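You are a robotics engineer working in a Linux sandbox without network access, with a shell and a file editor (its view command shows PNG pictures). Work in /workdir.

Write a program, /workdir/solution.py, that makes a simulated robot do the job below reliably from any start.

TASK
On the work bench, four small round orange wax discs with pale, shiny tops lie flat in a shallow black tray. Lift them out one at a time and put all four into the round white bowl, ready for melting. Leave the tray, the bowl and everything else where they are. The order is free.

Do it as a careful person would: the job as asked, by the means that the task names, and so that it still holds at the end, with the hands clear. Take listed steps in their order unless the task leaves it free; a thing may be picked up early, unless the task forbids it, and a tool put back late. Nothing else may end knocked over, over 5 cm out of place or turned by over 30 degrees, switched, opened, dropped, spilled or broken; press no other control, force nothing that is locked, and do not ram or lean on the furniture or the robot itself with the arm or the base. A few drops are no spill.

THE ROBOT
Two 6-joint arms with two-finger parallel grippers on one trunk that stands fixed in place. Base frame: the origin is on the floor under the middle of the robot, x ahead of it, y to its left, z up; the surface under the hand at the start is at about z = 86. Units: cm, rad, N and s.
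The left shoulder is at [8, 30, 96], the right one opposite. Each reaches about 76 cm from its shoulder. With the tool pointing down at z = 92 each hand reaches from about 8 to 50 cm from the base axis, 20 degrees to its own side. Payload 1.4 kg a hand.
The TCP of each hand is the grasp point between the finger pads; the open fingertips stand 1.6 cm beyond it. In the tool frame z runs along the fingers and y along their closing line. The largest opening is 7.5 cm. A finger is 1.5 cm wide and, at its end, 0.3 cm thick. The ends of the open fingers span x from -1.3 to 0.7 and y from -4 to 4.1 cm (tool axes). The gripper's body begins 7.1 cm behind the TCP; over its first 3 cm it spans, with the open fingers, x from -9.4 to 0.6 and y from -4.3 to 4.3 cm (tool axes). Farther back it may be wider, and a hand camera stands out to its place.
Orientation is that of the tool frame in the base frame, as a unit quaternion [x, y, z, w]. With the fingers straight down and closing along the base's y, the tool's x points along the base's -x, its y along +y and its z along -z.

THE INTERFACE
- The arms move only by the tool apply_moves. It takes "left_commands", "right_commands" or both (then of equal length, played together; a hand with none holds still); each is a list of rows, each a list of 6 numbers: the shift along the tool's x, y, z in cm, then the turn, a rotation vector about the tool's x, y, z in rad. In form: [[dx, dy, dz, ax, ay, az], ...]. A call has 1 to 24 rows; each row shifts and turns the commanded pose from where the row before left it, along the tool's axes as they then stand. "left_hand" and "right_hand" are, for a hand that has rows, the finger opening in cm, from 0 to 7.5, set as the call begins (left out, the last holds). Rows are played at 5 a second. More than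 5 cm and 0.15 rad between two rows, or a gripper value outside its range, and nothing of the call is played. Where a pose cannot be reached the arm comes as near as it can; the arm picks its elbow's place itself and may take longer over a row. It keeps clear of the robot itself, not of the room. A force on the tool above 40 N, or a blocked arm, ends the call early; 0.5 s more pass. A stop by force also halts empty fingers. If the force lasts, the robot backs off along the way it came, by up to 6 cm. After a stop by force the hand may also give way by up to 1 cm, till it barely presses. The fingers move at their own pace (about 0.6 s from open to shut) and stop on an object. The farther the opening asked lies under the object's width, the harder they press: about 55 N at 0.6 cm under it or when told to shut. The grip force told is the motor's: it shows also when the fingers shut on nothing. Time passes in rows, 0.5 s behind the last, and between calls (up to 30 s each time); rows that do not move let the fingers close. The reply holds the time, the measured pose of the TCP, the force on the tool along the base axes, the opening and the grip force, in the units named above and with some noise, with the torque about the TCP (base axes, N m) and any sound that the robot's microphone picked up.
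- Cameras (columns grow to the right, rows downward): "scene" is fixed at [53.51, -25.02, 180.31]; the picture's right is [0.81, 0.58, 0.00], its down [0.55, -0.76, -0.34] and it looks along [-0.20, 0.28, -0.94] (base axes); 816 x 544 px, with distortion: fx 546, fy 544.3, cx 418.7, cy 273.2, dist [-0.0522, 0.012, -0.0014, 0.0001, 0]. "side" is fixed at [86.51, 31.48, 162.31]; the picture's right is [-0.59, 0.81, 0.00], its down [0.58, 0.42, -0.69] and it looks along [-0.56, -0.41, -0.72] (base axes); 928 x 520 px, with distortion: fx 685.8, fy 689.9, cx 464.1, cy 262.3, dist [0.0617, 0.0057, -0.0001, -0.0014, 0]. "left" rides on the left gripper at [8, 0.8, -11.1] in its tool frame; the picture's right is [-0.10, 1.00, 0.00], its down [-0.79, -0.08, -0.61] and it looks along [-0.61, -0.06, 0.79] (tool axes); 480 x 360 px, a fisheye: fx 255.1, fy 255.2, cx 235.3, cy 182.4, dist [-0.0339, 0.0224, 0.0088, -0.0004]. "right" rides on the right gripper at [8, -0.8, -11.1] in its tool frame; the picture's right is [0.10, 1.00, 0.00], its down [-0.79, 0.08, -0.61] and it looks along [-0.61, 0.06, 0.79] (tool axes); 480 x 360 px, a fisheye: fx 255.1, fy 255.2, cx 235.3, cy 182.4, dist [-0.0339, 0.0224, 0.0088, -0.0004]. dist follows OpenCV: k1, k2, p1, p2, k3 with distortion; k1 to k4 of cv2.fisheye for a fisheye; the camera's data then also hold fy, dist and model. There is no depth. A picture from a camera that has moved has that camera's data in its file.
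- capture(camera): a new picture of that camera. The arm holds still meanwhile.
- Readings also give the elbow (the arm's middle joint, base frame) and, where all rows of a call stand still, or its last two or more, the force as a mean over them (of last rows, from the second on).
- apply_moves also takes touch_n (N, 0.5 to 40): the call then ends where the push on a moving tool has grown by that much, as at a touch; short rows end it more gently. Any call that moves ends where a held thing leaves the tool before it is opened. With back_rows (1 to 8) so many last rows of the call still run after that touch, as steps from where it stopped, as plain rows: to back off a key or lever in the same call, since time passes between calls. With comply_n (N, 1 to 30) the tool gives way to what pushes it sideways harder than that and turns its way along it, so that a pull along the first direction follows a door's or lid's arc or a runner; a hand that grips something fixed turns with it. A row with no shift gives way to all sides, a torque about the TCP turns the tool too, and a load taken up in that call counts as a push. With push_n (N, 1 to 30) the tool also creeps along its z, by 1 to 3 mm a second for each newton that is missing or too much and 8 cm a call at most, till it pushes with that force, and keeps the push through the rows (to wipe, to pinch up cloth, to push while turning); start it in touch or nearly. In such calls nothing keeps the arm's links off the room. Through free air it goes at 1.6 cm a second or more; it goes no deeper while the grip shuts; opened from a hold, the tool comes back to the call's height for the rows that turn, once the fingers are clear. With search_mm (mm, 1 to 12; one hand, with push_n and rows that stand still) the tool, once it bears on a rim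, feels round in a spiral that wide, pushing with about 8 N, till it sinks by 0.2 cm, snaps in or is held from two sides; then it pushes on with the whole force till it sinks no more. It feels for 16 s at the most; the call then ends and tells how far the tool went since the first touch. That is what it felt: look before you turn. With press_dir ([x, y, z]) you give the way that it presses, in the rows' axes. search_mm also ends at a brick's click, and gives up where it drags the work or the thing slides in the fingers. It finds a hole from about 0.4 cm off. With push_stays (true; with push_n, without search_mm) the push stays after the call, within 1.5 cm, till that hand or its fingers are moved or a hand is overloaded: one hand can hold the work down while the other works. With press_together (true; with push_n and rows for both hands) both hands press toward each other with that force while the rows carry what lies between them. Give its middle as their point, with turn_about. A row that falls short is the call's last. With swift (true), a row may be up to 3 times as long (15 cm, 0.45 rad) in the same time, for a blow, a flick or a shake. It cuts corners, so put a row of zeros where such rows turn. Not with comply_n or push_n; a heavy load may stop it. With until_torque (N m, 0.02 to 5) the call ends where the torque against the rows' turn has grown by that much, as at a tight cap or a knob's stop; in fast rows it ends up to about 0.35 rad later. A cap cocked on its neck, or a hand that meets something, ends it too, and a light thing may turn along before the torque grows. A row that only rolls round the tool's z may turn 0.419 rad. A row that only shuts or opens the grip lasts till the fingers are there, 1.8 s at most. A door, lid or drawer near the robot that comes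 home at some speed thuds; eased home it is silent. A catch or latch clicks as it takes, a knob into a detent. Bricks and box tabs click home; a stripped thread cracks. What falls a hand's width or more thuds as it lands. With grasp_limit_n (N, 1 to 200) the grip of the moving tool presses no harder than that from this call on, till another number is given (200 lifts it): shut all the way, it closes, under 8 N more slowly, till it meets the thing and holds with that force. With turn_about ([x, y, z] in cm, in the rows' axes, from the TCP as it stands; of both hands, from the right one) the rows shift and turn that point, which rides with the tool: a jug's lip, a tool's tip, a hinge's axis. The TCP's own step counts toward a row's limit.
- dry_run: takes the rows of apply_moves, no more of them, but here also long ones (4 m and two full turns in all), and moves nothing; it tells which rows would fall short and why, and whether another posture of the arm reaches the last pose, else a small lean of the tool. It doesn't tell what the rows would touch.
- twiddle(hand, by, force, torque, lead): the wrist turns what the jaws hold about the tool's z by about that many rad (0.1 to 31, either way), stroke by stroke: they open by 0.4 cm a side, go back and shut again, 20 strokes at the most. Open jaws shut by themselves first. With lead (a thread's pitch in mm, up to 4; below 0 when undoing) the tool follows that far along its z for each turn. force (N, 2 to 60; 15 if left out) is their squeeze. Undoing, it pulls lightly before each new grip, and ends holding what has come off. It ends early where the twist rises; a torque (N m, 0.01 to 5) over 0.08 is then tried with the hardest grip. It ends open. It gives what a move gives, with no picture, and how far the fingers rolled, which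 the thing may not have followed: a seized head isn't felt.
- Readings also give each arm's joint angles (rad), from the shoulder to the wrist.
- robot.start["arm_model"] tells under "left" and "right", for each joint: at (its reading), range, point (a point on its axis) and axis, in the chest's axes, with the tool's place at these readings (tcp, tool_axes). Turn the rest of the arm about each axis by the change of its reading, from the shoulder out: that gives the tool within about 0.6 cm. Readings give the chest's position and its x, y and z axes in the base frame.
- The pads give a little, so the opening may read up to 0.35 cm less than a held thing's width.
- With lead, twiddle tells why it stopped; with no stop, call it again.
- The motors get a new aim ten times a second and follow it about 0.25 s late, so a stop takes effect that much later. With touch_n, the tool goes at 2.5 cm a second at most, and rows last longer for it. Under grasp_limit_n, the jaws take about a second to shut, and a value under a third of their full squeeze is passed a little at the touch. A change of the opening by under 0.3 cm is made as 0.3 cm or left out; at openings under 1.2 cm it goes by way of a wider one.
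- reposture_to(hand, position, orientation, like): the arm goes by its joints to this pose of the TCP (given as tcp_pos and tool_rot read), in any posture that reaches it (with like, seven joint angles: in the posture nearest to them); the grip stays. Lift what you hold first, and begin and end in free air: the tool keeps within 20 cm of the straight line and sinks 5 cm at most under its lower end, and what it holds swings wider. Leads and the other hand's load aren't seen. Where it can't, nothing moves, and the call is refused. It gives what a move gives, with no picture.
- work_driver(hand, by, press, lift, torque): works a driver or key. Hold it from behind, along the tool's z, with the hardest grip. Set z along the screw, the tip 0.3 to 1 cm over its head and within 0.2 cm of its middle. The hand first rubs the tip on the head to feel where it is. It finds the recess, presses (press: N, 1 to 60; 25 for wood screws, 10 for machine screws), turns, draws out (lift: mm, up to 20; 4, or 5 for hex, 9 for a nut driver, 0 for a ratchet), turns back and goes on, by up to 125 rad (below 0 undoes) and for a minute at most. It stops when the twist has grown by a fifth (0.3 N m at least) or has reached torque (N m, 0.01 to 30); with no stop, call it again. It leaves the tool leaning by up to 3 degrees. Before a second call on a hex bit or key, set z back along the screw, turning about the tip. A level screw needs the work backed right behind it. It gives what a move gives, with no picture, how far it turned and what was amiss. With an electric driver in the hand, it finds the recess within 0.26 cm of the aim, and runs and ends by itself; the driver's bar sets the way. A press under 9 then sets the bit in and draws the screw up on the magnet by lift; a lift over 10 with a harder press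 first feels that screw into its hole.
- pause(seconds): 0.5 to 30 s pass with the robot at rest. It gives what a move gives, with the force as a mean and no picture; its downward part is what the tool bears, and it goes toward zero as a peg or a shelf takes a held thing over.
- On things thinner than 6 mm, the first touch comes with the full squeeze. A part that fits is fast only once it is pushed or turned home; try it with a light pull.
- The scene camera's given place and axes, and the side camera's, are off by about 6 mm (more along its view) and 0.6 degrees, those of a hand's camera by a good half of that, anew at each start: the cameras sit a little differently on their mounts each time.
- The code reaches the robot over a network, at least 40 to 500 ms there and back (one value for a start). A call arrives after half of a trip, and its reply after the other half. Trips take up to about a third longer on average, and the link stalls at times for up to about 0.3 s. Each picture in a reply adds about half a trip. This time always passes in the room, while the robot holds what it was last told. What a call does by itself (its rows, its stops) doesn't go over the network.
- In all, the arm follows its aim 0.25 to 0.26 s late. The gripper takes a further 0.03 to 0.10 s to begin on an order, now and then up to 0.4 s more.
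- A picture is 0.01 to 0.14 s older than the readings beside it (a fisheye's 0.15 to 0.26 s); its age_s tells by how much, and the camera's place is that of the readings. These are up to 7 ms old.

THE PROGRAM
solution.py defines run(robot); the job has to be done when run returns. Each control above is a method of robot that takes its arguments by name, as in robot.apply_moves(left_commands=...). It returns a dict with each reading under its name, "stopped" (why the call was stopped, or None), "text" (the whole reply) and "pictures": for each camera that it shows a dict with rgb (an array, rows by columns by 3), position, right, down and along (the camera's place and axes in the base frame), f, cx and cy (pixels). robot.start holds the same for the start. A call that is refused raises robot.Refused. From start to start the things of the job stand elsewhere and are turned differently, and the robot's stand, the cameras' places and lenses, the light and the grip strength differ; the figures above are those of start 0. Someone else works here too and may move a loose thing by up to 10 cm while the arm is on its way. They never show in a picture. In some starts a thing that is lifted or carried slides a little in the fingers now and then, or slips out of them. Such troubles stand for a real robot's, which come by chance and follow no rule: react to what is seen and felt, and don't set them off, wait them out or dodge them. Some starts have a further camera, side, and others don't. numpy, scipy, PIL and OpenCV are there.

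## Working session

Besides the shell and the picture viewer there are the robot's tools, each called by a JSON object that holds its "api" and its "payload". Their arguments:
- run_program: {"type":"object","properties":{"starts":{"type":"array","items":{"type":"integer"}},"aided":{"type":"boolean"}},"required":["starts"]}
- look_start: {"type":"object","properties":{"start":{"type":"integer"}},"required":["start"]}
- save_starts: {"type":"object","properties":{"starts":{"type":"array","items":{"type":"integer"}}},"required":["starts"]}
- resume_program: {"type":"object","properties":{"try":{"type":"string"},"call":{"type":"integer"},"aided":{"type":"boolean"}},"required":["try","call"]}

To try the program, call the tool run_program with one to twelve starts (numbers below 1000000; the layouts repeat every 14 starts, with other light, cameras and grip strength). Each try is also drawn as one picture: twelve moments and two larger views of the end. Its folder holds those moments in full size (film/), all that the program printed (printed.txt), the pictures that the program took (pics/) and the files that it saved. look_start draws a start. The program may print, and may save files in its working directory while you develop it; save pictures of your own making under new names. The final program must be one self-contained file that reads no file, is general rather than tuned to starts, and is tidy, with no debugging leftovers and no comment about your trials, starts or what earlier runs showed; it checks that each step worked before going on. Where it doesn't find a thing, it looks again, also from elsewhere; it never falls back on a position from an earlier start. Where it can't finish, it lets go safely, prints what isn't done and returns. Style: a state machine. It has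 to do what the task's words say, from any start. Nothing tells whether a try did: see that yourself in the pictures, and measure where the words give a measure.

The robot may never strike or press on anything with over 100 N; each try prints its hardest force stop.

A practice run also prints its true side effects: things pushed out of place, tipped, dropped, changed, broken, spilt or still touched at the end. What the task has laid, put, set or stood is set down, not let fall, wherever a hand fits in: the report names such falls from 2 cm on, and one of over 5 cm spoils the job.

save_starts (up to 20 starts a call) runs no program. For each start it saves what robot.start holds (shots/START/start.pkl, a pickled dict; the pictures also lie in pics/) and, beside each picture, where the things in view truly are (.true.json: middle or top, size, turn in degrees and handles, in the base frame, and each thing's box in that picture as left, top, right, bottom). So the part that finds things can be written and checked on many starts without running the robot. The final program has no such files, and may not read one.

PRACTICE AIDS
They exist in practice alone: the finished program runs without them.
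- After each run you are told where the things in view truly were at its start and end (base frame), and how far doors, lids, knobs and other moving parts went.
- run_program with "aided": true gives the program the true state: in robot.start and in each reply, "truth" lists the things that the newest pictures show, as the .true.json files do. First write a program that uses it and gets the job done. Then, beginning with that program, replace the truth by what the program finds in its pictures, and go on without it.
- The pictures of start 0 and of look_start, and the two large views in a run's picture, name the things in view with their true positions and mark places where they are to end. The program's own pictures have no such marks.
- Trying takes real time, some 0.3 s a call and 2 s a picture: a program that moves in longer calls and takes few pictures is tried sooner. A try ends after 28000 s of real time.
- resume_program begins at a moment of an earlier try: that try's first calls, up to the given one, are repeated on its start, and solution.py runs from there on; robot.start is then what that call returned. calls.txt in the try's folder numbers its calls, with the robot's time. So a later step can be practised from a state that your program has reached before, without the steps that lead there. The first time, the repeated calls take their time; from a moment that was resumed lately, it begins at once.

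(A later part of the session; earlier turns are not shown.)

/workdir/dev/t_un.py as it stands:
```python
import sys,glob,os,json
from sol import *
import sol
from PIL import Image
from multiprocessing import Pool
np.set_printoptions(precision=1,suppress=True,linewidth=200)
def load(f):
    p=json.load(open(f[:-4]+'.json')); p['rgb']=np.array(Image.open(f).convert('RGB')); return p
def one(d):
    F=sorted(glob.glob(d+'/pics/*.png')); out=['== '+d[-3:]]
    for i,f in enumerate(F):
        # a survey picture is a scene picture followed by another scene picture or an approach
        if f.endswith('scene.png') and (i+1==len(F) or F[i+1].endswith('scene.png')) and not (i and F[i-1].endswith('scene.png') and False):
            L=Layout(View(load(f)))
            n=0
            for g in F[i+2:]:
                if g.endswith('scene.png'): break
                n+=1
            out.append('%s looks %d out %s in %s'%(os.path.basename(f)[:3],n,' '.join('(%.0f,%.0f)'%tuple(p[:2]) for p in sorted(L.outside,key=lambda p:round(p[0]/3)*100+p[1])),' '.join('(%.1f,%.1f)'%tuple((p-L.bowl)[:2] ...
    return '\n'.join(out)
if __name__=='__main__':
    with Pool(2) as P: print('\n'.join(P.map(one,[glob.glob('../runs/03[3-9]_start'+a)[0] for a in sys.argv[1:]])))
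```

{"api": "run_program", "payload": {"starts": [113,114,115,116,117,118,119,120,121,122,123,124]}}

```text
start 113: the program ran to its end; ended at 393 s after 239 calls; force stops 0; side effects: none; picture: runs/035_start113/film.png
truly, at the start (base frame, cm): wax disc middle [50.0, -19.6, 87.2], turned 90.0 degrees; washing bowl middle [46.6, 15.7, 89.1], turned -121.0 degrees; wax disc middle [50.0, -9.6, 87.2], turned 90.0 degrees; wax disc middle [56.0, -19.6, 87.2], turned 90.0 degrees; wax disc middle [56.0, -9.6, 87.2], turned 90.0 degrees; makeup tray middle [53.0, -14.6, 87.0], turned 90.0 degrees; tablet drawer middle [57.5, -38.6, 72.8], slid to 0.0 (shut 0.0, open 33.0); cleaning cloth middle [50.7, 53.2, 86.3], its own corners [[60.0, 46.6, 86.3], [57.2, 62.1, 86.3], [41.7, 59.6, 86.3], [44.5, 44.1, 86.4]], 100% lying open; comb middle [69.0, 24.4, 86.2], turned -94.0 degrees; dental drawer middle [57.5, 8.5, 72.8], slid to 0.0 (shut 0.0, open 33.0); pill crusher middle [72.0, -35.5, 88.1], turned 0.0 degrees; pill crusher lever middle [72.0, -31.7, 95.6], turned to -75.0 degrees (shut -75.0, open 0.0); tablet middle [69.2, -47.3, 86.7], turned -90.0 degrees; water jug middle [72.0, 43.4, 92.3], turned 90.0 degrees; saline bottle middle [73.0, -19.0, 91.4], turned -90.0 degrees; battery drawer middle [57.5, 56.2, 72.8], slid to 0.0 (shut 0.0, open 33.0)
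truly, at the end (base frame, cm): wax disc middle [45.5, 13.4, 87.2], turned 101.0 degrees; washing bowl middle [46.6, 15.7, 89.1], turned -121.0 degrees; wax disc middle [48.9, 14.9, 87.2], turned 117.0 degrees; wax disc middle [47.0, 18.5, 87.9], turned 122.0 degrees; wax disc middle [44.6, 17.1, 87.2], turned 126.0 degrees; cleaning cloth middle [50.7, 53.2, 86.3], its own corners [[60.0, 46.6, 86.3], [57.2, 62.1, 86.3], [41.7, 59.6, 86.3], [44.5, 44.1, 86.4]], 100% lying open; makeup tray middle [53.6, -15.7, 87.0], turned 90.0 degrees; tablet drawer middle [57.5, -38.6, 72.8], slid to 0.0 (shut 0.0, open 33.0); second monday morning lid middle [46.1, -74.6, 88.1], turned to -0.0 degrees (shut 0.0, open 115.0); folded glasses middle [55.0, 71.0, 88.1], turned -100.0 degrees; tablet middle [69.2, -47.3, 86.7], turned -90.0 degrees; water jug middle [72.0, 43.4, 92.3], turned 90.0 degrees; second tuesday morning lid middle [46.3, -77.4, 88.1], turned to -0.0 degrees (shut 0.0, open 115.0); tablet middle [69.2, -50.5, 86.7], turned -90.0 degrees; pill crusher lever middle [72.0, -31.7, 95.6], turned to -75.0 degrees (shut -75.0, open 0.0); comb middle [69.0, 24.4, 86.2], turned -94.0 degrees
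truly, parts that move: tablet drawer slides from 0 (shut) to 330 (open) mm: 0 at the start, 0 to 0 on the way, 0 at the end; dental drawer slides from 0 (shut) to 330 (open) mm: 0 at the start, 0 to 0 on the way, 0 at the end; pill crusher lever turns from -75 (shut) to 0 (open) degrees: -75 at the start, -75 to -75 on the way, -75 at the end; battery drawer slides from 0 (shut) to 330 (open) mm: 0 at the start, 0 to 0 on the way, 0 at the end; battery tester slider slides from 0 (shut) to 14 (open) mm: -0 at the start, -0 to -0 on the way, -0 at the end; second monday morning lid turns from 0 (shut) to 115 (open) degrees: -0 at the start, -0 to -0 on the way, -0 at the end; second tuesday morning lid turns from 0 (shut) to 115 (open) degrees: -0 at the start, -0 to -0 on the way, -0 at the end
Setback in approach: the disc is not where it was
Done: all discs are in the bowl.

start 114: the program ran to its end; ended at 389 s after 206 calls; force stops 0; side effects: none; picture: runs/035_start114/film.png
truly, at the start (base frame, cm): wax disc middle [55.0, -22.7, 87.2], turned 90.0 degrees; washing bowl middle [52.5, 18.8, 89.1], turned -169.0 degrees; wax disc middle [55.0, -12.7, 87.2], turned 90.0 degrees; wax disc middle [61.0, -22.7, 87.2], turned 90.0 degrees; wax disc middle [61.0, -12.7, 87.2], turned 90.0 degrees; makeup tray middle [58.0, -17.7, 87.0], turned 90.0 degrees; cleaning cloth middle [55.7, 48.2, 86.3], its own corners [[65.0, 41.6, 86.3], [62.2, 57.1, 86.3], [46.7, 54.6, 86.3], [49.5, 39.1, 86.4]], 100% lying open; tablet drawer middle [62.5, -43.6, 72.8], slid to 0.0 (shut 0.0, open 33.0); battery drawer middle [62.5, 51.2, 72.8], slid to 0.0 (shut 0.0, open 33.0); comb middle [74.0, 21.3, 86.2], turned -94.0 degrees; pill crusher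 lever middle [77.0, -36.7, 95.6], turned to -75.0 degrees (shut -75.0, open 0.0); dental drawer middle [62.5, 3.5, 72.8], slid to 0.0 (shut 0.0, open 33.0); pill crusher middle [77.0, -40.5, 88.1], turned 0.0 degrees; saline bottle middle [78.0, -24.0, 91.4], turned -90.0 degrees; water jug middle [77.0, 40.3, 92.3], turned 90.0 degrees; saline bottle cap middle [78.0, -24.0, 96.3], turned -90.0 degrees
truly, at the end (base frame, cm): wax disc middle [50.6, 19.8, 87.2], turned 132.0 degrees; washing bowl middle [52.5, 18.8, 89.1], turned -169.0 degrees; wax disc middle [54.9, 18.3, 87.2], turned 120.0 degrees; wax disc middle [51.2, 17.2, 88.0], turned 127.0 degrees; wax disc middle [55.4, 18.4, 88.8], turned 126.0 degrees; cleaning cloth middle [55.7, 48.2, 86.3], its own corners [[65.0, 41.6, 86.3], [62.2, 57.1, 86.3], [46.7, 54.6, 86.3], [49.5, 39.1, 86.4]], 100% lying open; makeup tray middle [58.4, -17.8, 87.0], turned 89.0 degrees; folded glasses middle [60.0, 66.0, 88.1], turned -100.0 degrees; tablet drawer middle [62.5, -43.6, 72.8], slid to 0.0 (shut 0.0, open 33.0); battery drawer middle [62.5, 51.2, 72.8], slid to 0.0 (shut 0.0, open 33.0)
truly, parts that move: tablet drawer slides from 0 (shut) to 330 (open) mm: 0 at the start, 0 to 0 on the way, 0 at the end; battery drawer slides from 0 (shut) to 330 (open) mm: 0 at the start, 0 to 0 on the way, 0 at the end; pill crusher lever turns from -75 (shut) to 0 (open) degrees: -75 at the start, -75 to -75 on the way, -75 at the end; dental drawer slides from 0 (shut) to 330 (open) mm: 0 at the start, 0 to 0 on the way, 0 at the end; battery tester slider slides from 0 (shut) to 14 (open) mm: -0 at the start, -0 to -0 on the way, -0 at the end
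Done: all discs are in the bowl.

start 115: the program ran to its end; ended at 359 s after 213 calls; force stops 0; side effects: none; picture: runs/035_start115/film.png
truly, at the start (base frame, cm): wax disc middle [46.3, -17.0, 87.2], turned 90.0 degrees; washing bowl middle [47.2, 24.0, 89.1], turned -177.0 degrees; wax disc middle [46.3, -7.0, 87.2], turned 90.0 degrees; wax disc middle [52.3, -17.0, 87.2], turned 90.0 degrees; wax disc middle [52.3, -7.0, 87.2], turned 90.0 degrees; makeup tray middle [49.3, -12.0, 87.0], turned 90.0 degrees; tablet drawer middle [57.5, -43.6, 72.8], slid to 0.0 (shut 0.0, open 33.0); cleaning cloth middle [50.7, 48.2, 86.3], its own corners [[60.0, 41.6, 86.3], [57.2, 57.1, 86.3], [41.7, 54.6, 86.3], [44.5, 39.1, 86.4]], 100% lying open; pill crusher lever middle [72.0, -36.7, 95.6], turned to -75.0 degrees (shut -75.0, open 0.0); pill crusher middle [72.0, -40.5, 88.1], turned 0.0 degrees; saline bottle middle [73.0, -24.0, 91.4], turned -90.0 degrees; saline bottle cap middle [73.0, -24.0, 96.3], turned -90.0 degrees; battery tester slider middle [69.0, -11.5, 88.9], slid to -0.0 (shut 0.0, open 1.4); comb middle [65.3, 27.0, 86.2], turned -94.0 degrees; battery tester middle [67.3, -8.0, 87.5], turned -90.0 degrees; tablet middle [69.2, -52.3, 86.7], turned -90.0 degrees
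truly, at the end (base frame, cm): wax disc middle [47.3, 26.6, 87.5], turned 141.0 degrees; washing bowl middle [47.2, 24.0, 89.1], turned -177.0 degrees; wax disc middle [49.7, 23.9, 87.2], turned 93.0 degrees; wax disc middle [47.0, 21.4, 87.4], turned 134.0 degrees; wax disc middle [44.7, 24.3, 87.2], turned 123.0 degrees; cleaning cloth middle [50.7, 48.2, 86.3], its own corners [[60.0, 41.6, 86.3], [57.2, 57.1, 86.3], [41.7, 54.6, 86.3], [44.5, 39.1, 86.4]], 100% lying open; makeup tray middle [49.6, -12.1, 87.0], turned 89.0 degrees; folded glasses middle [55.0, 66.0, 88.1], turned -100.0 degrees; tablet drawer middle [57.5, -43.6, 72.8], slid to 0.0 (shut 0.0, open 33.0); water jug middle [68.3, 46.0, 92.3], turned 90.0 degrees; battery drawer middle [57.5, 51.2, 72.8], slid to 0.0 (shut 0.0, open 33.0); comb middle [65.3, 27.0, 86.2], turned -94.0 degrees; pill crusher lever middle [72.0, -36.7, 95.6], turned to -75.0 degrees (shut -75.0, open 0.0); tablet middle [69.2, -52.3, 86.7], turned -90.0 degrees; pill crusher middle [72.0, -40.5, 88.1], turned 0.0 degrees; tablet middle [69.2, -55.5, 86.7], turned -90.0 degrees
truly, parts that move: tablet drawer slides from 0 (shut) to 330 (open) mm: 0 at the start, 0 to 0 on the way, 0 at the end; pill crusher lever turns from -75 (shut) to 0 (open) degrees: -75 at the start, -75 to -75 on the way, -75 at the end; battery tester slider slides from 0 (shut) to 14 (open) mm: -0 at the start, -0 to -0 on the way, -0 at the end; battery drawer slides from 0 (shut) to 330 (open) mm: 0 at the start, 0 to 0 on the way, 0 at the end; dental drawer slides from 0 (shut) to 330 (open) mm: 0 at the start, 0 to 0 on the way, 0 at the end; second monday morning lid turns from 0 (shut) to 115 (open) degrees: -0 at the start, -0 to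 -0 on the way, -0 at the end
Setback in approach: the disc is not where it was
Done: all discs are in the bowl.

start 116: the program ran to its end; ended at 303 s after 191 calls; force stops 0; side effects: none; picture: runs/035_start116/film.png
truly, at the start (base frame, cm): wax disc middle [46.0, -17.0, 87.2], turned 90.0 degrees; washing bowl middle [49.6, 18.6, 89.1], turned -93.0 degrees; wax disc middle [46.0, -7.0, 87.2], turned 90.0 degrees; wax disc middle [52.0, -17.0, 87.2], turned 90.0 degrees; wax disc middle [52.0, -7.0, 87.2], turned 90.0 degrees; makeup tray middle [49.0, -12.0, 87.0], turned 90.0 degrees; cleaning cloth middle [50.7, 48.2, 86.3], its own corners [[60.0, 41.6, 86.3], [57.2, 57.1, 86.3], [41.7, 54.6, 86.3], [44.5, 39.1, 86.4]], 100% lying open; tablet drawer middle [57.5, -43.6, 72.8], slid to 0.0 (shut 0.0, open 33.0); pill crusher lever middle [72.0, -36.7, 95.6], turned to -75.0 degrees (shut -75.0, open 0.0); pill crusher middle [72.0, -40.5, 88.1], turned 0.0 degrees; saline bottle middle [73.0, -24.0, 91.4], turned -90.0 degrees; comb middle [65.0, 27.0, 86.2], turned -94.0 degrees; battery tester slider middle [68.7, -11.5, 88.9], slid to -0.0 (shut 0.0, open 1.4); saline bottle cap middle [73.0, -24.0, 96.3], turned -90.0 degrees; battery tester middle [67.0, -8.0, 87.5], turned -90.0 degrees; tablet middle [69.2, -52.3, 86.7], turned -90.0 degrees
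truly, at the end (base frame, cm): wax disc middle [47.9, 17.2, 87.9], turned 132.0 degrees; washing bowl middle [49.6, 18.6, 89.1], turned -93.0 degrees; wax disc middle [51.7, 17.8, 87.2], turned 118.0 degrees; wax disc middle [50.6, 21.1, 87.7], turned 134.0 degrees; wax disc middle [47.5, 19.9, 87.2], turned 128.0 degrees; cleaning cloth middle [50.7, 48.2, 86.3], its own corners [[60.0, 41.6, 86.3], [57.2, 57.1, 86.3], [41.7, 54.6, 86.3], [44.5, 39.1, 86.4]], 100% lying open; makeup tray middle [49.9, -12.1, 87.0], turned 88.0 degrees; folded glasses middle [55.0, 66.0, 88.1], turned -100.0 degrees; tablet drawer middle [57.5, -43.6, 72.8], slid to 0.0 (shut 0.0, open 33.0); water jug middle [68.0, 46.0, 92.3], turned 90.0 degrees; comb middle [65.0, 27.0, 86.2], turned -94.0 degrees; pill crusher lever middle [72.0, -36.7, 95.6], turned to -75.0 degrees (shut -75.0, open 0.0); pill crusher middle [72.0, -40.5, 88.1], turned 0.0 degrees; second monday morning lid middle [46.1, -79.6, 88.1], turned to -0.0 degrees (shut 0.0, open 115.0)
truly, parts that move: tablet drawer slides from 0 (shut) to 330 (open) mm: 0 at the start, 0 to 0 on the way, 0 at the end; pill crusher lever turns from -75 (shut) to 0 (open) degrees: -75 at the start, -75 to -75 on the way, -75 at the end; battery tester slider slides from 0 (shut) to 14 (open) mm: -0 at the start, -0 to -0 on the way, -0 at the end; battery drawer slides from 0 (shut) to 330 (open) mm: 0 at the start, 0 to 0 on the way, 0 at the end; dental drawer slides from 0 (shut) to 330 (open) mm: 0 at the start, 0 to 0 on the way, 0 at the end; second monday morning lid turns from 0 (shut) to 115 (open) degrees: -0 at the start, -0 to -0 on the way, -0 at the end
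Setback in approach: the disc is not where it was
Done: all discs are in the bowl.

start 117: the program ran to its end; ended at 249 s after 145 calls; force stops 0; side effects: none; picture: runs/035_start117/film.png
truly, at the start (base frame, cm): wax disc middle [45.2, -12.0, 87.2], turned 90.0 degrees; washing bowl middle [50.2, 22.7, 89.1], turned -84.0 degrees; wax disc middle [45.2, -2.0, 87.2], turned 90.0 degrees; wax disc middle [51.2, -12.0, 87.2], turned 90.0 degrees; wax disc middle [51.2, -2.0, 87.2], turned 90.0 degrees; makeup tray middle [48.2, -7.0, 87.0], turned 90.0 degrees; tablet drawer middle [57.5, -38.6, 72.8], slid to 0.0 (shut 0.0, open 33.0); cleaning cloth middle [50.7, 53.2, 86.3], its own corners [[60.0, 46.6, 86.3], [57.2, 62.1, 86.3], [41.7, 59.6, 86.3], [44.5, 44.1, 86.4]], 100% lying open; pill crusher middle [72.0, -35.5, 88.1], turned 0.0 degrees; pill crusher lever middle [72.0, -31.7, 95.6], turned to -75.0 degrees (shut -75.0, open 0.0); comb middle [64.2, 32.0, 86.2], turned -94.0 degrees; tablet middle [69.2, -47.3, 86.7], turned -90.0 degrees; saline bottle middle [73.0, -19.0, 91.4], turned -90.0 degrees; tablet middle [69.2, -50.5, 86.7], turned -90.0 degrees; saline bottle cap middle [73.0, -19.0, 96.3], turned -90.0 degrees; battery tester slider middle [67.9, -6.5, 88.9], slid to -0.0 (shut 0.0, open 1.4)
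truly, at the end (base frame, cm): wax disc middle [48.9, 20.9, 88.0], turned 119.0 degrees; washing bowl middle [50.2, 22.7, 89.1], turned -84.0 degrees; wax disc middle [52.3, 22.3, 87.2], turned 120.0 degrees; wax disc middle [51.4, 24.7, 88.0], turned 144.0 degrees; wax disc middle [48.1, 23.5, 87.2], turned 115.0 degrees; cleaning cloth middle [50.7, 53.2, 86.3], its own corners [[60.0, 46.6, 86.3], [57.2, 62.1, 86.3], [41.7, 59.6, 86.3], [44.5, 44.1, 86.4]], 100% lying open; comb middle [64.2, 32.0, 86.2], turned -94.0 degrees; tablet drawer middle [57.5, -38.6, 72.8], slid to 0.0 (shut 0.0, open 33.0); water jug middle [67.2, 51.0, 92.3], turned 90.0 degrees; second monday morning lid middle [46.1, -74.6, 88.1], turned to -0.0 degrees (shut 0.0, open 115.0); makeup tray middle [48.7, -6.8, 87.0], turned 89.0 degrees; tablet middle [69.2, -47.3, 86.7], turned -90.0 degrees; second tuesday morning lid middle [46.3, -77.4, 88.1], turned to -0.0 degrees (shut 0.0, open 115.0); tablet middle [69.2, -50.5, 86.7], turned -90.0 degrees; pill crusher lever middle [72.0, -31.7, 95.6], turned to -75.0 degrees (shut -75.0, open 0.0); tablet middle [69.2, -53.7, 86.7], turned -90.0 degrees
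truly, parts that move: tablet drawer slides from 0 (shut) to 330 (open) mm: 0 at the start, 0 to 0 on the way, 0 at the end; pill crusher lever turns from -75 (shut) to 0 (open) degrees: -75 at the start, -75 to -75 on the way, -75 at the end; battery tester slider slides from 0 (shut) to 14 (open) mm: -0 at the start, -0 to -0 on the way, -0 at the end; second monday morning lid turns from 0 (shut) to 115 (open) degrees: -0 at the start, -0 to -0 on the way, -0 at the end; battery drawer slides from 0 (shut) to 330 (open) mm: 0 at the start, 0 to 0 on the way, 0 at the end; dental drawer slides from 0 (shut) to 330 (open) mm: 0 at the start, 0 to 0 on the way, 0 at the end; second tuesday morning lid turns from 0 (shut) to 115 (open) degrees: -0 at the start, -0 to -0 on the way, -0 at the end
Setback in approach: the disc is not where it was
Done: all discs are in the bowl.

start 118: the program ran to its end; ended at 370 s after 238 calls; force stops 0; side effects: none; picture: runs/035_start118/film.png
truly, at the start (base frame, cm): wax disc middle [50.0, -18.5, 87.2], turned 90.0 degrees; washing bowl middle [51.1, 13.4, 89.1], turned -18.0 degrees; wax disc middle [50.0, -8.5, 87.2], turned 90.0 degrees; wax disc middle [56.0, -18.5, 87.2], turned 90.0 degrees; wax disc middle [56.0, -8.5, 87.2], turned 90.0 degrees; makeup tray middle [53.0, -13.5, 87.0], turned 90.0 degrees; tablet drawer middle [57.5, -38.6, 72.8], slid to 0.0 (shut 0.0, open 33.0); cleaning cloth middle [50.7, 53.2, 86.3], its own corners [[60.0, 46.6, 86.3], [57.2, 62.1, 86.3], [41.7, 59.6, 86.3], [44.5, 44.1, 86.4]], 100% lying open; comb middle [69.0, 25.5, 86.2], turned -94.0 degrees; dental drawer middle [57.5, 8.5, 72.8], slid to 0.0 (shut 0.0, open 33.0); pill crusher middle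 [72.0, -35.5, 88.1], turned 0.0 degrees; pill crusher lever middle [72.0, -31.7, 95.6], turned to -75.0 degrees (shut -75.0, open 0.0); tablet middle [69.2, -47.3, 86.7], turned -90.0 degrees; saline bottle middle [73.0, -19.0, 91.4], turned -90.0 degrees; battery drawer middle [57.5, 56.2, 72.8], slid to 0.0 (shut 0.0, open 33.0); water jug middle [72.0, 44.5, 92.3], turned 90.0 degrees
truly, at the end (base frame, cm): wax disc middle [49.9, 11.3, 87.2], turned 105.0 degrees; washing bowl middle [51.1, 13.4, 89.1], turned -18.0 degrees; wax disc middle [53.3, 12.9, 87.2], turned 114.0 degrees; wax disc middle [51.3, 16.2, 88.1], turned 122.0 degrees; wax disc middle [49.2, 15.0, 87.2], turned 117.0 degrees; cleaning cloth middle [50.7, 53.2, 86.3], its own corners [[60.0, 46.6, 86.3], [57.2, 62.1, 86.3], [41.7, 59.6, 86.3], [44.5, 44.1, 86.4]], 100% lying open; makeup tray middle [53.5, -14.5, 87.0], turned 90.0 degrees; tablet drawer middle [57.5, -38.6, 72.8], slid to 0.0 (shut 0.0, open 33.0); second monday morning lid middle [46.1, -74.6, 88.1], turned to -0.0 degrees (shut 0.0, open 115.0); folded glasses middle [55.0, 71.0, 88.1], turned -100.0 degrees; tablet middle [69.2, -47.3, 86.7], turned -90.0 degrees; tablet middle [69.2, -50.5, 86.7], turned -90.0 degrees; water jug middle [72.0, 44.5, 92.3], turned 90.0 degrees; second tuesday morning lid middle [46.3, -77.4, 88.1], turned to -0.0 degrees (shut 0.0, open 115.0); pill crusher lever middle [72.0, -31.7, 95.6], turned to -75.0 degrees (shut -75.0, open 0.0); comb middle [69.0, 25.5, 86.2], turned -94.0 degrees
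truly, parts that move: tablet drawer slides from 0 (shut) to 330 (open) mm: 0 at the start, 0 to 0 on the way, 0 at the end; dental drawer slides from 0 (shut) to 330 (open) mm: 0 at the start, 0 to 0 on the way, 0 at the end; pill crusher lever turns from -75 (shut) to 0 (open) degrees: -75 at the start, -75 to -75 on the way, -75 at the end; battery drawer slides from 0 (shut) to 330 (open) mm: 0 at the start, 0 to 0 on the way, 0 at the end; battery tester slider slides from 0 (shut) to 14 (open) mm: -0 at the start, -0 to -0 on the way, -0 at the end; second monday morning lid turns from 0 (shut) to 115 (open) degrees: -0 at the start, -0 to -0 on the way, -0 at the end; second tuesday morning lid turns from 0 (shut) to 115 (open) degrees: -0 at the start, -0 to -0 on the way, -0 at the end
Setback in approach: the disc is not where it was
Done: all discs are in the bowl.

start 119: the program ran to its end; ended at 359 s after 211 calls; force stops 0; side effects: none; picture: runs/035_start119/film.png
truly, at the start (base frame, cm): wax disc middle [50.0, -17.4, 87.2], turned 90.0 degrees; washing bowl middle [48.9, 22.8, 89.1], turned -79.0 degrees; wax disc middle [50.0, -7.4, 87.2], turned 90.0 degrees; wax disc middle [56.0, -17.4, 87.2], turned 90.0 degrees; wax disc middle [56.0, -7.4, 87.2], turned 90.0 degrees; makeup tray middle [53.0, -12.4, 87.0], turned 90.0 degrees; tablet drawer middle [57.5, -38.6, 72.8], slid to 0.0 (shut 0.0, open 33.0); cleaning cloth middle [50.7, 53.2, 86.3], its own corners [[60.0, 46.6, 86.3], [57.2, 62.1, 86.3], [41.7, 59.6, 86.3], [44.5, 44.1, 86.4]], 100% lying open; pill crusher middle [72.0, -35.5, 88.1], turned 0.0 degrees; pill crusher lever middle [72.0, -31.7, 95.6], turned to -75.0 degrees (shut -75.0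, open 0.0); tablet middle [69.2, -47.3, 86.7], turned -90.0 degrees; saline bottle middle [73.0, -19.0, 91.4], turned -90.0 degrees; tablet middle [69.2, -50.5, 86.7], turned -90.0 degrees; saline bottle cap middle [73.0, -19.0, 96.3], turned -90.0 degrees; tablet middle [72.8, -47.3, 86.7], turned -90.0 degrees; tablet dish middle [71.0, -50.5, 86.6], turned -90.0 degrees
truly, at the end (base frame, cm): wax disc middle [48.6, 25.4, 87.9], turned 136.0 degrees; washing bowl middle [48.9, 22.8, 89.1], turned -79.0 degrees; wax disc middle [51.1, 22.3, 87.2], turned 123.0 degrees; wax disc middle [47.5, 21.0, 88.0], turned 136.0 degrees; wax disc middle [46.6, 23.4, 87.2], turned 126.0 degrees; cleaning cloth middle [50.7, 53.2, 86.3], its own corners [[60.0, 46.6, 86.3], [57.2, 62.1, 86.3], [41.7, 59.6, 86.3], [44.5, 44.1, 86.4]], 100% lying open; tablet drawer middle [57.5, -38.6, 72.8], slid to 0.0 (shut 0.0, open 33.0); makeup tray middle [54.1, -12.4, 87.0], turned 88.0 degrees; second monday morning lid middle [46.1, -74.6, 88.1], turned to -0.0 degrees (shut 0.0, open 115.0); folded glasses middle [55.0, 71.0, 88.1], turned -100.0 degrees; battery drawer middle [57.5, 56.2, 72.8], slid to 0.0 (shut 0.0, open 33.0); tablet middle [69.2, -47.3, 86.7], turned -90.0 degrees; second tuesday morning lid middle [46.3, -77.4, 88.1], turned to -0.0 degrees (shut 0.0, open 115.0); tablet middle [69.2, -50.5, 86.7], turned -90.0 degrees; comb middle [69.0, 26.6, 86.2], turned -94.0 degrees; water jug middle [72.0, 45.6, 92.3], turned 90.0 degrees
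truly, parts that move: tablet drawer slides from 0 (shut) to 330 (open) mm: 0 at the start, 0 to 0 on the way, 0 at the end; pill crusher lever turns from -75 (shut) to 0 (open) degrees: -75 at the start, -75 to -75 on the way, -75 at the end; battery tester slider slides from 0 (shut) to 14 (open) mm: -0 at the start, -0 to -0 on the way, -0 at the end; battery drawer slides from 0 (shut) to 330 (open) mm: 0 at the start, 0 to 0 on the way, 0 at the end; dental drawer slides from 0 (shut) to 330 (open) mm: 0 at the start, 0 to 0 on the way, 0 at the end; second monday morning lid turns from 0 (shut) to 115 (open) degrees: -0 at the start, -0 to -0 on the way, -0 at the end; second tuesday morning lid turns from 0 (shut) to 115 (open) degrees: -0 at the start, -0 to -0 on the way, -0 at the end
Done: all discs are in the bowl.

start 120: the program ran to its end; ended at 330 s after 209 calls; force stops 0; side effects: none; picture: runs/035_start120/film.png
truly, at the start (base frame, cm): wax disc middle [50.0, -18.3, 87.2], turned 90.0 degrees; washing bowl middle [53.6, 19.6, 89.1], turned -104.0 degrees; wax disc middle [50.0, -8.3, 87.2], turned 90.0 degrees; wax disc middle [56.0, -18.3, 87.2], turned 90.0 degrees; wax disc middle [56.0, -8.3, 87.2], turned 90.0 degrees; makeup tray middle [53.0, -13.3, 87.0], turned 90.0 degrees; tablet drawer middle [57.5, -38.6, 72.8], slid to 0.0 (shut 0.0, open 33.0); cleaning cloth middle [50.7, 53.2, 86.3], its own corners [[60.0, 46.6, 86.3], [57.2, 62.1, 86.3], [41.7, 59.6, 86.3], [44.5, 44.1, 86.4]], 100% lying open; comb middle [69.0, 25.7, 86.2], turned -94.0 degrees; dental drawer middle [57.5, 8.5, 72.8], slid to 0.0 (shut 0.0, open 33.0); pill crusher middle [72.0, -35.5, 88.1], turned 0.0 degrees; pill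 crusher lever middle [72.0, -31.7, 95.6], turned to -75.0 degrees (shut -75.0, open 0.0); tablet middle [69.2, -47.3, 86.7], turned -90.0 degrees; saline bottle middle [73.0, -19.0, 91.4], turned -90.0 degrees; battery drawer middle [57.5, 56.2, 72.8], slid to 0.0 (shut 0.0, open 33.0); water jug middle [72.0, 44.7, 92.3], turned 90.0 degrees
truly, at the end (base frame, cm): wax disc middle [54.0, 22.3, 87.9], turned 132.0 degrees; washing bowl middle [53.6, 19.6, 89.1], turned -104.0 degrees; wax disc middle [55.8, 18.9, 87.2], turned 120.0 degrees; wax disc middle [52.1, 18.0, 88.0], turned 137.0 degrees; wax disc middle [51.6, 20.6, 87.2], turned 120.0 degrees; cleaning cloth middle [50.7, 53.2, 86.3], its own corners [[60.0, 46.6, 86.3], [57.2, 62.1, 86.3], [41.7, 59.6, 86.3], [44.5, 44.1, 86.4]], 100% lying open; makeup tray middle [53.4, -13.5, 87.0], turned 89.0 degrees; tablet drawer middle [57.5, -38.6, 72.8], slid to 0.0 (shut 0.0, open 33.0); second monday morning lid middle [46.1, -74.6, 88.1], turned to -0.0 degrees (shut 0.0, open 115.0); folded glasses middle [55.0, 71.0, 88.1], turned -100.0 degrees; battery drawer middle [57.5, 56.2, 72.8], slid to 0.0 (shut 0.0, open 33.0); tablet middle [69.2, -47.3, 86.7], turned -90.0 degrees; second tuesday morning lid middle [46.3, -77.4, 88.1], turned to -0.0 degrees (shut 0.0, open 115.0); tablet middle [69.2, -50.5, 86.7], turned -90.0 degrees; water jug middle [72.0, 44.7, 92.3], turned 90.0 degrees; pill crusher lever middle [72.0, -31.7, 95.6], turned to -75.0 degrees (shut -75.0, open 0.0)
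truly, parts that move: tablet drawer slides from 0 (shut) to 330 (open) mm: 0 at the start, 0 to 0 on the way, 0 at the end; dental drawer slides from 0 (shut) to 330 (open) mm: 0 at the start, 0 to 0 on the way, 0 at the end; pill crusher lever turns from -75 (shut) to 0 (open) degrees: -75 at the start, -75 to -75 on the way, -75 at the end; battery drawer slides from 0 (shut) to 330 (open) mm: 0 at the start, 0 to 0 on the way, 0 at the end; battery tester slider slides from 0 (shut) to 14 (open) mm: -0 at the start, -0 to -0 on the way, -0 at the end; second monday morning lid turns from 0 (shut) to 115 (open) degrees: -0 at the start, -0 to -0 on the way, -0 at the end; second tuesday morning lid turns from 0 (shut) to 115 (open) degrees: -0 at the start, -0 to -0 on the way, -0 at the end
Done: all discs are in the bowl.

start 121: the program ran to its end; ended at 353 s after 182 calls; force stops 0; side effects: none; picture: runs/035_start121/film.png
truly, at the start (base frame, cm): wax disc middle [45.0, -17.7, 87.2], turned 90.0 degrees; washing bowl middle [47.5, 17.7, 89.1], turned 148.0 degrees; wax disc middle [45.0, -7.7, 87.2], turned 90.0 degrees; wax disc middle [51.0, -17.7, 87.2], turned 90.0 degrees; wax disc middle [51.0, -7.7, 87.2], turned 90.0 degrees; makeup tray middle [48.0, -12.7, 87.0], turned 90.0 degrees; cleaning cloth middle [45.7, 53.2, 86.3], its own corners [[55.0, 46.6, 86.3], [52.2, 62.1, 86.3], [36.7, 59.6, 86.3], [39.5, 44.1, 86.4]], 100% lying open; tablet drawer middle [52.5, -38.6, 72.8], slid to 0.0 (shut 0.0, open 33.0); comb middle [64.0, 26.3, 86.2], turned -94.0 degrees; dental drawer middle [52.5, 8.5, 72.8], slid to 0.0 (shut 0.0, open 33.0); pill crusher middle [67.0, -35.5, 88.1], turned 0.0 degrees; pill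 crusher lever middle [67.0, -31.7, 95.6], turned to -75.0 degrees (shut -75.0, open 0.0); battery drawer middle [52.5, 56.2, 72.8], slid to 0.0 (shut 0.0, open 33.0); tablet middle [64.2, -47.3, 86.7], turned -90.0 degrees; saline bottle middle [68.0, -19.0, 91.4], turned -90.0 degrees; tablet middle [64.2, -50.5, 86.7], turned -90.0 degrees
truly, at the end (base frame, cm): wax disc middle [46.3, 15.6, 87.2], turned 144.0 degrees; washing bowl middle [47.5, 17.7, 89.1], turned 148.0 degrees; wax disc middle [49.9, 17.0, 87.2], turned 118.0 degrees; wax disc middle [48.9, 20.2, 87.8], turned 142.0 degrees; wax disc middle [45.7, 19.5, 87.2], turned 125.0 degrees; cleaning cloth middle [45.7, 53.2, 86.3], its own corners [[55.0, 46.6, 86.3], [52.2, 62.1, 86.3], [36.7, 59.6, 86.3], [39.5, 44.1, 86.4]], 100% lying open; tablet drawer middle [52.5, -38.6, 72.8], slid to 0.0 (shut 0.0, open 33.0); makeup tray middle [48.4, -12.9, 87.0], turned 89.0 degrees; tablet middle [64.2, -47.3, 86.7], turned -90.0 degrees; second monday morning lid middle [41.1, -74.6, 88.1], turned to -0.0 degrees (shut 0.0, open 115.0); folded glasses middle [50.0, 71.0, 88.1], turned -100.0 degrees; tablet middle [64.2, -50.5, 86.7], turned -90.0 degrees; battery drawer middle [52.5, 56.2, 72.8], slid to 0.0 (shut 0.0, open 33.0); water jug middle [67.0, 45.3, 92.3], turned 90.0 degrees; pill crusher lever middle [67.0, -31.7, 95.6], turned to -75.0 degrees (shut -75.0, open 0.0); tablet middle [64.2, -53.7, 86.7], turned -90.0 degrees
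truly, parts that move: tablet drawer slides from 0 (shut) to 330 (open) mm: 0 at the start, 0 to 0 on the way, 0 at the end; dental drawer slides from 0 (shut) to 330 (open) mm: 0 at the start, 0 to 0 on the way, 0 at the end; pill crusher lever turns from -75 (shut) to 0 (open) degrees: -75 at the start, -75 to -75 on the way, -75 at the end; battery drawer slides from 0 (shut) to 330 (open) mm: 0 at the start, 0 to 0 on the way, 0 at the end; second monday morning lid turns from 0 (shut) to 115 (open) degrees: -0 at the start, -0 to -0 on the way, -0 at the end; battery tester slider slides from 0 (shut) to 14 (open) mm: -0 at the start, -0 to -0 on the way, -0 at the end
Done: all discs are in the bowl.

start 122: the program ran to its end; ended at 173 s after 113 calls; force stops 0; side effects: none; picture: runs/035_start122/film.png
truly, at the start (base frame, cm): wax disc middle [40.5, -12.0, 87.2], turned 90.0 degrees; washing bowl middle [44.4, 31.0, 89.1], turned 33.0 degrees; wax disc middle [40.5, -2.0, 87.2], turned 90.0 degrees; wax disc middle [46.5, -12.0, 87.2], turned 90.0 degrees; wax disc middle [46.5, -2.0, 87.2], turned 90.0 degrees; tablet drawer middle [52.5, -38.6, 72.8], slid to 0.0 (shut 0.0, open 33.0); makeup tray middle [43.5, -7.0, 87.0], turned 90.0 degrees; pill crusher middle [67.0, -35.5, 88.1], turned 0.0 degrees; cleaning cloth middle [45.7, 53.2, 86.3], its own corners [[55.0, 46.6, 86.3], [52.2, 62.1, 86.3], [36.7, 59.6, 86.3], [39.5, 44.1, 86.4]], 100% lying open; pill crusher lever middle [67.0, -31.7, 95.6], turned to -75.0 degrees (shut -75.0, open 0.0); comb middle [59.5, 32.0, 86.2], turned -94.0 degrees; saline bottle middle [68.0, -19.0, 91.4], turned -90.0 degrees; saline bottle cap middle [68.0, -19.0, 96.3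], turned -90.0 degrees; tablet middle [64.2, -50.5, 86.7], turned -90.0 degrees; battery tester slider middle [63.2, -6.5, 88.9], slid to -0.0 (shut 0.0, open 1.4); tablet dish middle [66.0, -50.5, 86.6], turned -90.0 degrees
truly, at the end (base frame, cm): wax disc middle [44.2, 33.6, 87.3], turned 151.0 degrees; washing bowl middle [44.4, 31.0, 89.1], turned 33.0 degrees; wax disc middle [46.9, 31.1, 87.2], turned 132.0 degrees; wax disc middle [43.8, 29.1, 88.0], turned 131.0 degrees; wax disc middle [41.9, 30.7, 87.2], turned 131.0 degrees; cleaning cloth middle [45.7, 53.2, 86.3], its own corners [[55.0, 46.6, 86.3], [52.2, 62.1, 86.3], [36.7, 59.6, 86.3], [39.5, 44.1, 86.4]], 100% lying open; comb middle [59.5, 32.0, 86.2], turned -94.0 degrees; tablet drawer middle [52.5, -38.6, 72.8], slid to 0.0 (shut 0.0, open 33.0); water jug middle [62.5, 51.0, 92.3], turned 90.0 degrees; tablet middle [64.2, -50.5, 86.7], turned -90.0 degrees; makeup tray middle [43.9, -6.8, 87.0], turned 90.0 degrees; pill crusher lever middle [67.0, -31.7, 95.6], turned to -75.0 degrees (shut -75.0, open 0.0); battery drawer middle [52.5, 56.2, 72.8], slid to 0.0 (shut 0.0, open 33.0); folded glasses middle [50.0, 71.0, 88.1], turned -100.0 degrees; second monday morning lid middle [41.1, -74.6, 88.1], turned to -0.0 degrees (shut 0.0, open 115.0); tablet middle [64.2, -53.7, 86.7], turned -90.0 degrees
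truly, parts that move: tablet drawer slides from 0 (shut) to 330 (open) mm: 0 at the start, 0 to 0 on the way, 0 at the end; pill crusher lever turns from -75 (shut) to 0 (open) degrees: -75 at the start, -75 to -75 on the way, -75 at the end; battery tester slider slides from 0 (shut) to 14 (open) mm: -0 at the start, -0 to -0 on the way, -0 at the end; battery drawer slides from 0 (shut) to 330 (open) mm: 0 at the start, 0 to 0 on the way, 0 at the end; dental drawer slides from 0 (shut) to 330 (open) mm: 0 at the start, 0 to 0 on the way, 0 at the end; second monday morning lid turns from 0 (shut) to 115 (open) degrees: -0 at the start, -0 to -0 on the way, -0 at the end
Done: all discs are in the bowl.

start 123: the program ran to its end; ended at 351 s after 191 calls; force stops 0; side effects: none; picture: runs/035_start123/film.png
truly, at the start (base frame, cm): wax disc middle [45.0, -17.4, 87.2], turned 90.0 degrees; washing bowl middle [49.1, 23.9, 89.1], turned 43.0 degrees; wax disc middle [45.0, -7.4, 87.2], turned 90.0 degrees; wax disc middle [51.0, -17.4, 87.2], turned 90.0 degrees; wax disc middle [51.0, -7.4, 87.2], turned 90.0 degrees; makeup tray middle [48.0, -12.4, 87.0], turned 90.0 degrees; cleaning cloth middle [45.7, 53.2, 86.3], its own corners [[55.0, 46.6, 86.3], [52.2, 62.1, 86.3], [36.7, 59.6, 86.3], [39.5, 44.1, 86.4]], 100% lying open; tablet drawer middle [52.5, -38.6, 72.8], slid to 0.0 (shut 0.0, open 33.0); comb middle [64.0, 26.6, 86.2], turned -94.0 degrees; dental drawer middle [52.5, 8.5, 72.8], slid to 0.0 (shut 0.0, open 33.0); pill crusher middle [67.0, -35.5, 88.1], turned 0.0 degrees; pill crusher lever middle [67.0, -31.7, 95.6], turned to -75.0 degrees (shut -75.0, open 0.0); battery drawer middle [52.5, 56.2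, 72.8], slid to 0.0 (shut 0.0, open 33.0); tablet middle [64.2, -47.3, 86.7], turned -90.0 degrees; saline bottle middle [68.0, -19.0, 91.4], turned -90.0 degrees; tablet middle [64.2, -50.5, 86.7], turned -90.0 degrees
truly, at the end (base frame, cm): wax disc middle [49.2, 26.4, 87.2], turned 162.0 degrees; washing bowl middle [49.1, 23.9, 89.1], turned 43.0 degrees; wax disc middle [51.4, 23.2, 87.2], turned 122.0 degrees; wax disc middle [49.4, 21.7, 88.0], turned 124.0 degrees; wax disc middle [46.6, 23.6, 87.2], turned 126.0 degrees; cleaning cloth middle [45.7, 53.2, 86.3], its own corners [[55.0, 46.6, 86.3], [52.2, 62.1, 86.3], [36.7, 59.6, 86.3], [39.5, 44.1, 86.4]], 100% lying open; tablet drawer middle [52.5, -38.6, 72.8], slid to 0.0 (shut 0.0, open 33.0); makeup tray middle [48.4, -13.1, 87.0], turned 90.0 degrees; tablet middle [64.2, -47.3, 86.7], turned -90.0 degrees; water jug middle [67.0, 45.6, 92.3], turned 90.0 degrees; second monday morning lid middle [41.1, -74.6, 88.1], turned to -0.0 degrees (shut 0.0, open 115.0); tablet middle [64.2, -50.5, 86.7], turned -90.0 degrees; folded glasses middle [50.0, 71.0, 88.1], turned -100.0 degrees; comb middle [64.0, 26.6, 86.2], turned -94.0 degrees; pill crusher lever middle [67.0, -31.7, 95.6], turned to -75.0 degrees (shut -75.0, open 0.0); tablet middle [64.2, -53.7, 86.7], turned -90.0 degrees
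truly, parts that move: tablet drawer slides from 0 (shut) to 330 (open) mm: 0 at the start, 0 to 0 on the way, 0 at the end; dental drawer slides from 0 (shut) to 330 (open) mm: 0 at the start, 0 to 0 on the way, 0 at the end; pill crusher lever turns from -75 (shut) to 0 (open) degrees: -75 at the start, -75 to -75 on the way, -75 at the end; battery drawer slides from 0 (shut) to 330 (open) mm: 0 at the start, 0 to 0 on the way, 0 at the end; battery tester slider slides from 0 (shut) to 14 (open) mm: -0 at the start, -0 to -0 on the way, -0 at the end; second monday morning lid turns from 0 (shut) to 115 (open) degrees: -0 at the start, -0 to -0 on the way, -0 at the end
Setback in approach: the disc is not where it was
Done: all discs are in the bowl.

start 124: the program ran to its end; ended at 398 s after 227 calls; force stops 0; side effects: none; picture: runs/035_start124/film.png
truly, at the start (base frame, cm): wax disc middle [55.0, -17.2, 87.2], turned 90.0 degrees; washing bowl middle [55.5, 21.0, 89.1], turned 155.0 degrees; wax disc middle [55.0, -7.2, 87.2], turned 90.0 degrees; wax disc middle [61.0, -17.2, 87.2], turned 90.0 degrees; wax disc middle [61.0, -7.2, 87.2], turned 90.0 degrees; makeup tray middle [58.0, -12.2, 87.0], turned 90.0 degrees; cleaning cloth middle [55.7, 53.2, 86.3], its own corners [[65.0, 46.6, 86.3], [62.2, 62.1, 86.3], [46.7, 59.6, 86.3], [49.5, 44.1, 86.4]], 100% lying open; tablet drawer middle [62.5, -38.6, 72.8], slid to 0.0 (shut 0.0, open 33.0); comb middle [74.0, 26.8, 86.2], turned -94.0 degrees; dental drawer middle [62.5, 8.5, 72.8], slid to 0.0 (shut 0.0, open 33.0); pill crusher middle [77.0, -35.5, 88.1], turned 0.0 degrees; pill crusher lever middle [77.0, -31.7, 95.6], turned to -75.0 degrees (shut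 -75.0, open 0.0); battery drawer middle [62.5, 56.2, 72.8], slid to 0.0 (shut 0.0, open 33.0); tablet middle [74.2, -47.3, 86.7], turned -90.0 degrees; saline bottle middle [78.0, -19.0, 91.4], turned -90.0 degrees; tablet middle [74.2, -50.5, 86.7], turned -90.0 degrees
truly, at the end (base frame, cm): wax disc middle [54.4, 18.7, 87.2], turned 138.0 degrees; washing bowl middle [55.5, 21.0, 89.1], turned 155.0 degrees; wax disc middle [57.6, 20.7, 87.2], turned 125.0 degrees; wax disc middle [55.4, 23.5, 88.1], turned 133.0 degrees; wax disc middle [53.4, 22.3, 87.2], turned -154.0 degrees; cleaning cloth middle [55.7, 53.2, 86.3], its own corners [[65.0, 46.6, 86.3], [62.2, 62.1, 86.3], [46.7, 59.6, 86.3], [49.5, 44.1, 86.4]], 100% lying open; second monday morning lid middle [51.1, -74.6, 88.1], turned to -0.0 degrees (shut 0.0, open 115.0); tablet drawer middle [62.5, -38.6, 72.8], slid to 0.0 (shut 0.0, open 33.0); makeup tray middle [59.0, -12.7, 87.0], turned 88.0 degrees; second tuesday morning lid middle [51.3, -77.4, 88.1], turned to -0.0 degrees (shut 0.0, open 115.0); folded glasses middle [60.0, 71.0, 88.1], turned -100.0 degrees
truly, parts that move: tablet drawer slides from 0 (shut) to 330 (open) mm: 0 at the start, 0 to 0 on the way, 0 at the end; dental drawer slides from 0 (shut) to 330 (open) mm: 0 at the start, 0 to 0 on the way, 0 at the end; pill crusher lever turns from -75 (shut) to 0 (open) degrees: -75 at the start, -75 to -75 on the way, -75 at the end; battery drawer slides from 0 (shut) to 330 (open) mm: 0 at the start, 0 to 0 on the way, 0 at the end; battery tester slider slides from 0 (shut) to 14 (open) mm: -0 at the start, -0 to -0 on the way, -0 at the end; second monday morning lid turns from 0 (shut) to 115 (open) degrees: -0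 at the start, -0 to -0 on the way, -0 at the end; second tuesday morning lid turns from 0 (shut) to 115 (open) degrees: -0 at the start, -0 to -0 on the way, -0 at the end
Setback in lay_in_bowl: stopped in row 3 (left hand): the held thing left the tool; the commanded pose is now the measured one
Setback in put_back: stopped in row 4 (left hand): the held thing left the tool; the commanded pose is now the measured one
Setback in carry: stopped in row 13 (left hand): the held thing left the tool; the commanded pose is now the measured one
Done: all discs are in the bowl.
```

```bash
cd /workdir/dev && python3 t_un.py 113 115 116 117 118 123 | grep -A1 -E '^==|looks [012] out \(' | grep -v '^--' | sed 's/ in .*//' | awk '/^==/{print; skip=1; next} skip&&/looks 3/{skip=0; next} {skip=0; print}'; python3 t_un.py 124 114 | cut -c1-110
```

```text
== 113
100 looks 1 out (49,-6) (50,-19) (56,-19)
108 looks 3 out (50,-19) (54,-14) (56,-19)
== 115
006 looks 1 out (47,-17) (47,-7) (53,-17) (53,-7)
014 looks 3 out (47,-17) (50,-2) (53,-17) (53,-7)
== 116
066 looks 1 out (46,-16) (46,-2) (52,-16)
074 looks 3 out (46,-16) (44,-8) (52,-16)
== 117
073 looks 1 out (46,-11) (52,-11)
081 looks 3 out (49,-4) (52,-11)
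== 118
153 looks 1 out (50,-7) (56,-20)
160 looks 3 out (48,-13) (56,-20)
== 123
131 looks 1 out (44,-4) (50,-18)
138 looks 3 out (47,-9) (50,-18)
== 124
006 looks 3 out (53,-16) (54,-6) (59,-16) (59,-6) in 
034 looks 3 out (53,-16) (53,-2) (59,-16) (60,-6) in 
067 looks 3 out (54,-16) (60,-16) (60,-6) in (1.9,-0.5)
097 looks 3 out (54,-16) (53,-3) (60,-16) in (1.9,-0.5)
113 looks 0 out (54,-16) (60,-16) in (1.9,-0.5)
119 looks 3 out (54,-16) (52,4) (60,-16) in (1.9,-0.5)
150 looks 3 out (54,-16) (60,-16) in (1.9,-0.3) (-2.1,0.9)
175 looks 3 out (53,-3) (60,-17) in (1.9,-0.3) (-2.1,0.9)
205 looks 3 out (60,-17) in (2.1,-0.3) (-2.1,1.3) (-1.1,-2.1)
230 looks 3 out (54,-4) in (2.1,-0.3) (-2.1,1.3) (-1.1,-2.1)
258 looks 0 out  in (2.1,-0.3) (-1.1,-2.1) (-2.1,1.3) (0.1,3.1)
== 114
006 looks 3 out (54,-22) (54,-12) (60,-22) (60,-12) in 
038 looks 3 out (54,-22) (53,-8) (60,-22) (60,-12) in 
071 looks 3 out (54,-22) (60,-22) (60,-12) in 
101 looks 3 out (54,-22) (54,-8) (60,-22) in 
132 looks 3 out (54,-22) (60,-22) in (2.3,-0.5)
158 looks 3 out (54,-9) (60,-22) in (2.3,-0.5)
187 looks 3 out (60,-22) in (-2.1,1.1) (2.5,-0.5)
211 looks 3 out (54,-8) in (-2.1,1.1) (2.3,-0.3)
240 looks 0 out  in (-1.9,0.9) (2.1,-0.3) (-1.8,-1.9)
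```

```bash
cd /workdir/dev && ls ../runs/035_start124/pics/*.png | xargs -n1 basename | sed 's/.png//; s/_scene/s/; s/_left/l/; s/_right/r/' | tr '\n' ' '; echo; grep -vE 'apply_moves$|capture$' ../runs/035_start124/calls.txt | head
```

```text
000l 000r 000s 000_side 006s 008s 010r 013r 016r 034s 036s 038l 041l 044l 051s 055l 057l 067s 069s 071r 074r 078r 097s 099s 101l 103l 108l 113s 119s 121s 123l 125l 128l 136s 139l 141l 150s 152s 154r 156r 160r 175s 177s 179l 181l 185l 191s 194l 196l 205s 207s 209r 211r 214r 230s 232s 234l 236l 240l 244s 247l 249l 258s 
```

```bash
cd /workdir && md5sum solution.py && wc -l solution.py && ls runs/035_start124 runs/035_start124/film && cat runs/035_start124/printed.txt && ls runs/035_start124/pics | tail -40; ls runs | tail -20
```

```text
c5121e112563f43bd03f3dc8d00b28e9  solution.py
1035 solution.py
runs/035_start124:
calls.txt
film
film.png
pics
printed.txt
solution.py

runs/035_start124/film:
00_0s.png
01_30s.png
02_58s.png
03_88s.png
04_124s.png
05_159s.png
06_187s.png
07_242s.png
08_305s.png
09_353s.png
10_376s.png
11_398s.png
Setback in lay_in_bowl: stopped in row 3 (left hand): the held thing left the tool; the commanded pose is now the measured one
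Setback in put_back: stopped in row 4 (left hand): the held thing left the tool; the commanded pose is now the measured one
Setback in carry: stopped in row 13 (left hand): the held thing left the tool; the commanded pose is now the measured one
Done: all discs are in the bowl.
179_left.json
179_left.png
181_left.json
181_left.png
185_left.json
185_left.png
191_scene.json
191_scene.png
194_left.json
194_left.png
196_left.json
196_left.png
205_scene.json
205_scene.png
207_scene.json
207_scene.png
209_right.json
209_right.png
211_right.json
211_right.png
214_right.json
214_right.png
230_scene.json
230_scene.png
232_scene.json
232_scene.png
234_left.json
234_left.png
236_left.json
236_left.png
240_left.json
240_left.png
244_scene.json
244_scene.png
247_left.json
247_left.png
249_left.json
249_left.png
258_scene.json
258_scene.png
034_start105
034_start106
034_start107
034_start108
034_start109
034_start110
034_start111
034_start112
035_start113
035_start114
035_start115
035_start116
035_start117
035_start118
035_start119
035_start120
035_start121
035_start122
035_start123
035_start124
```

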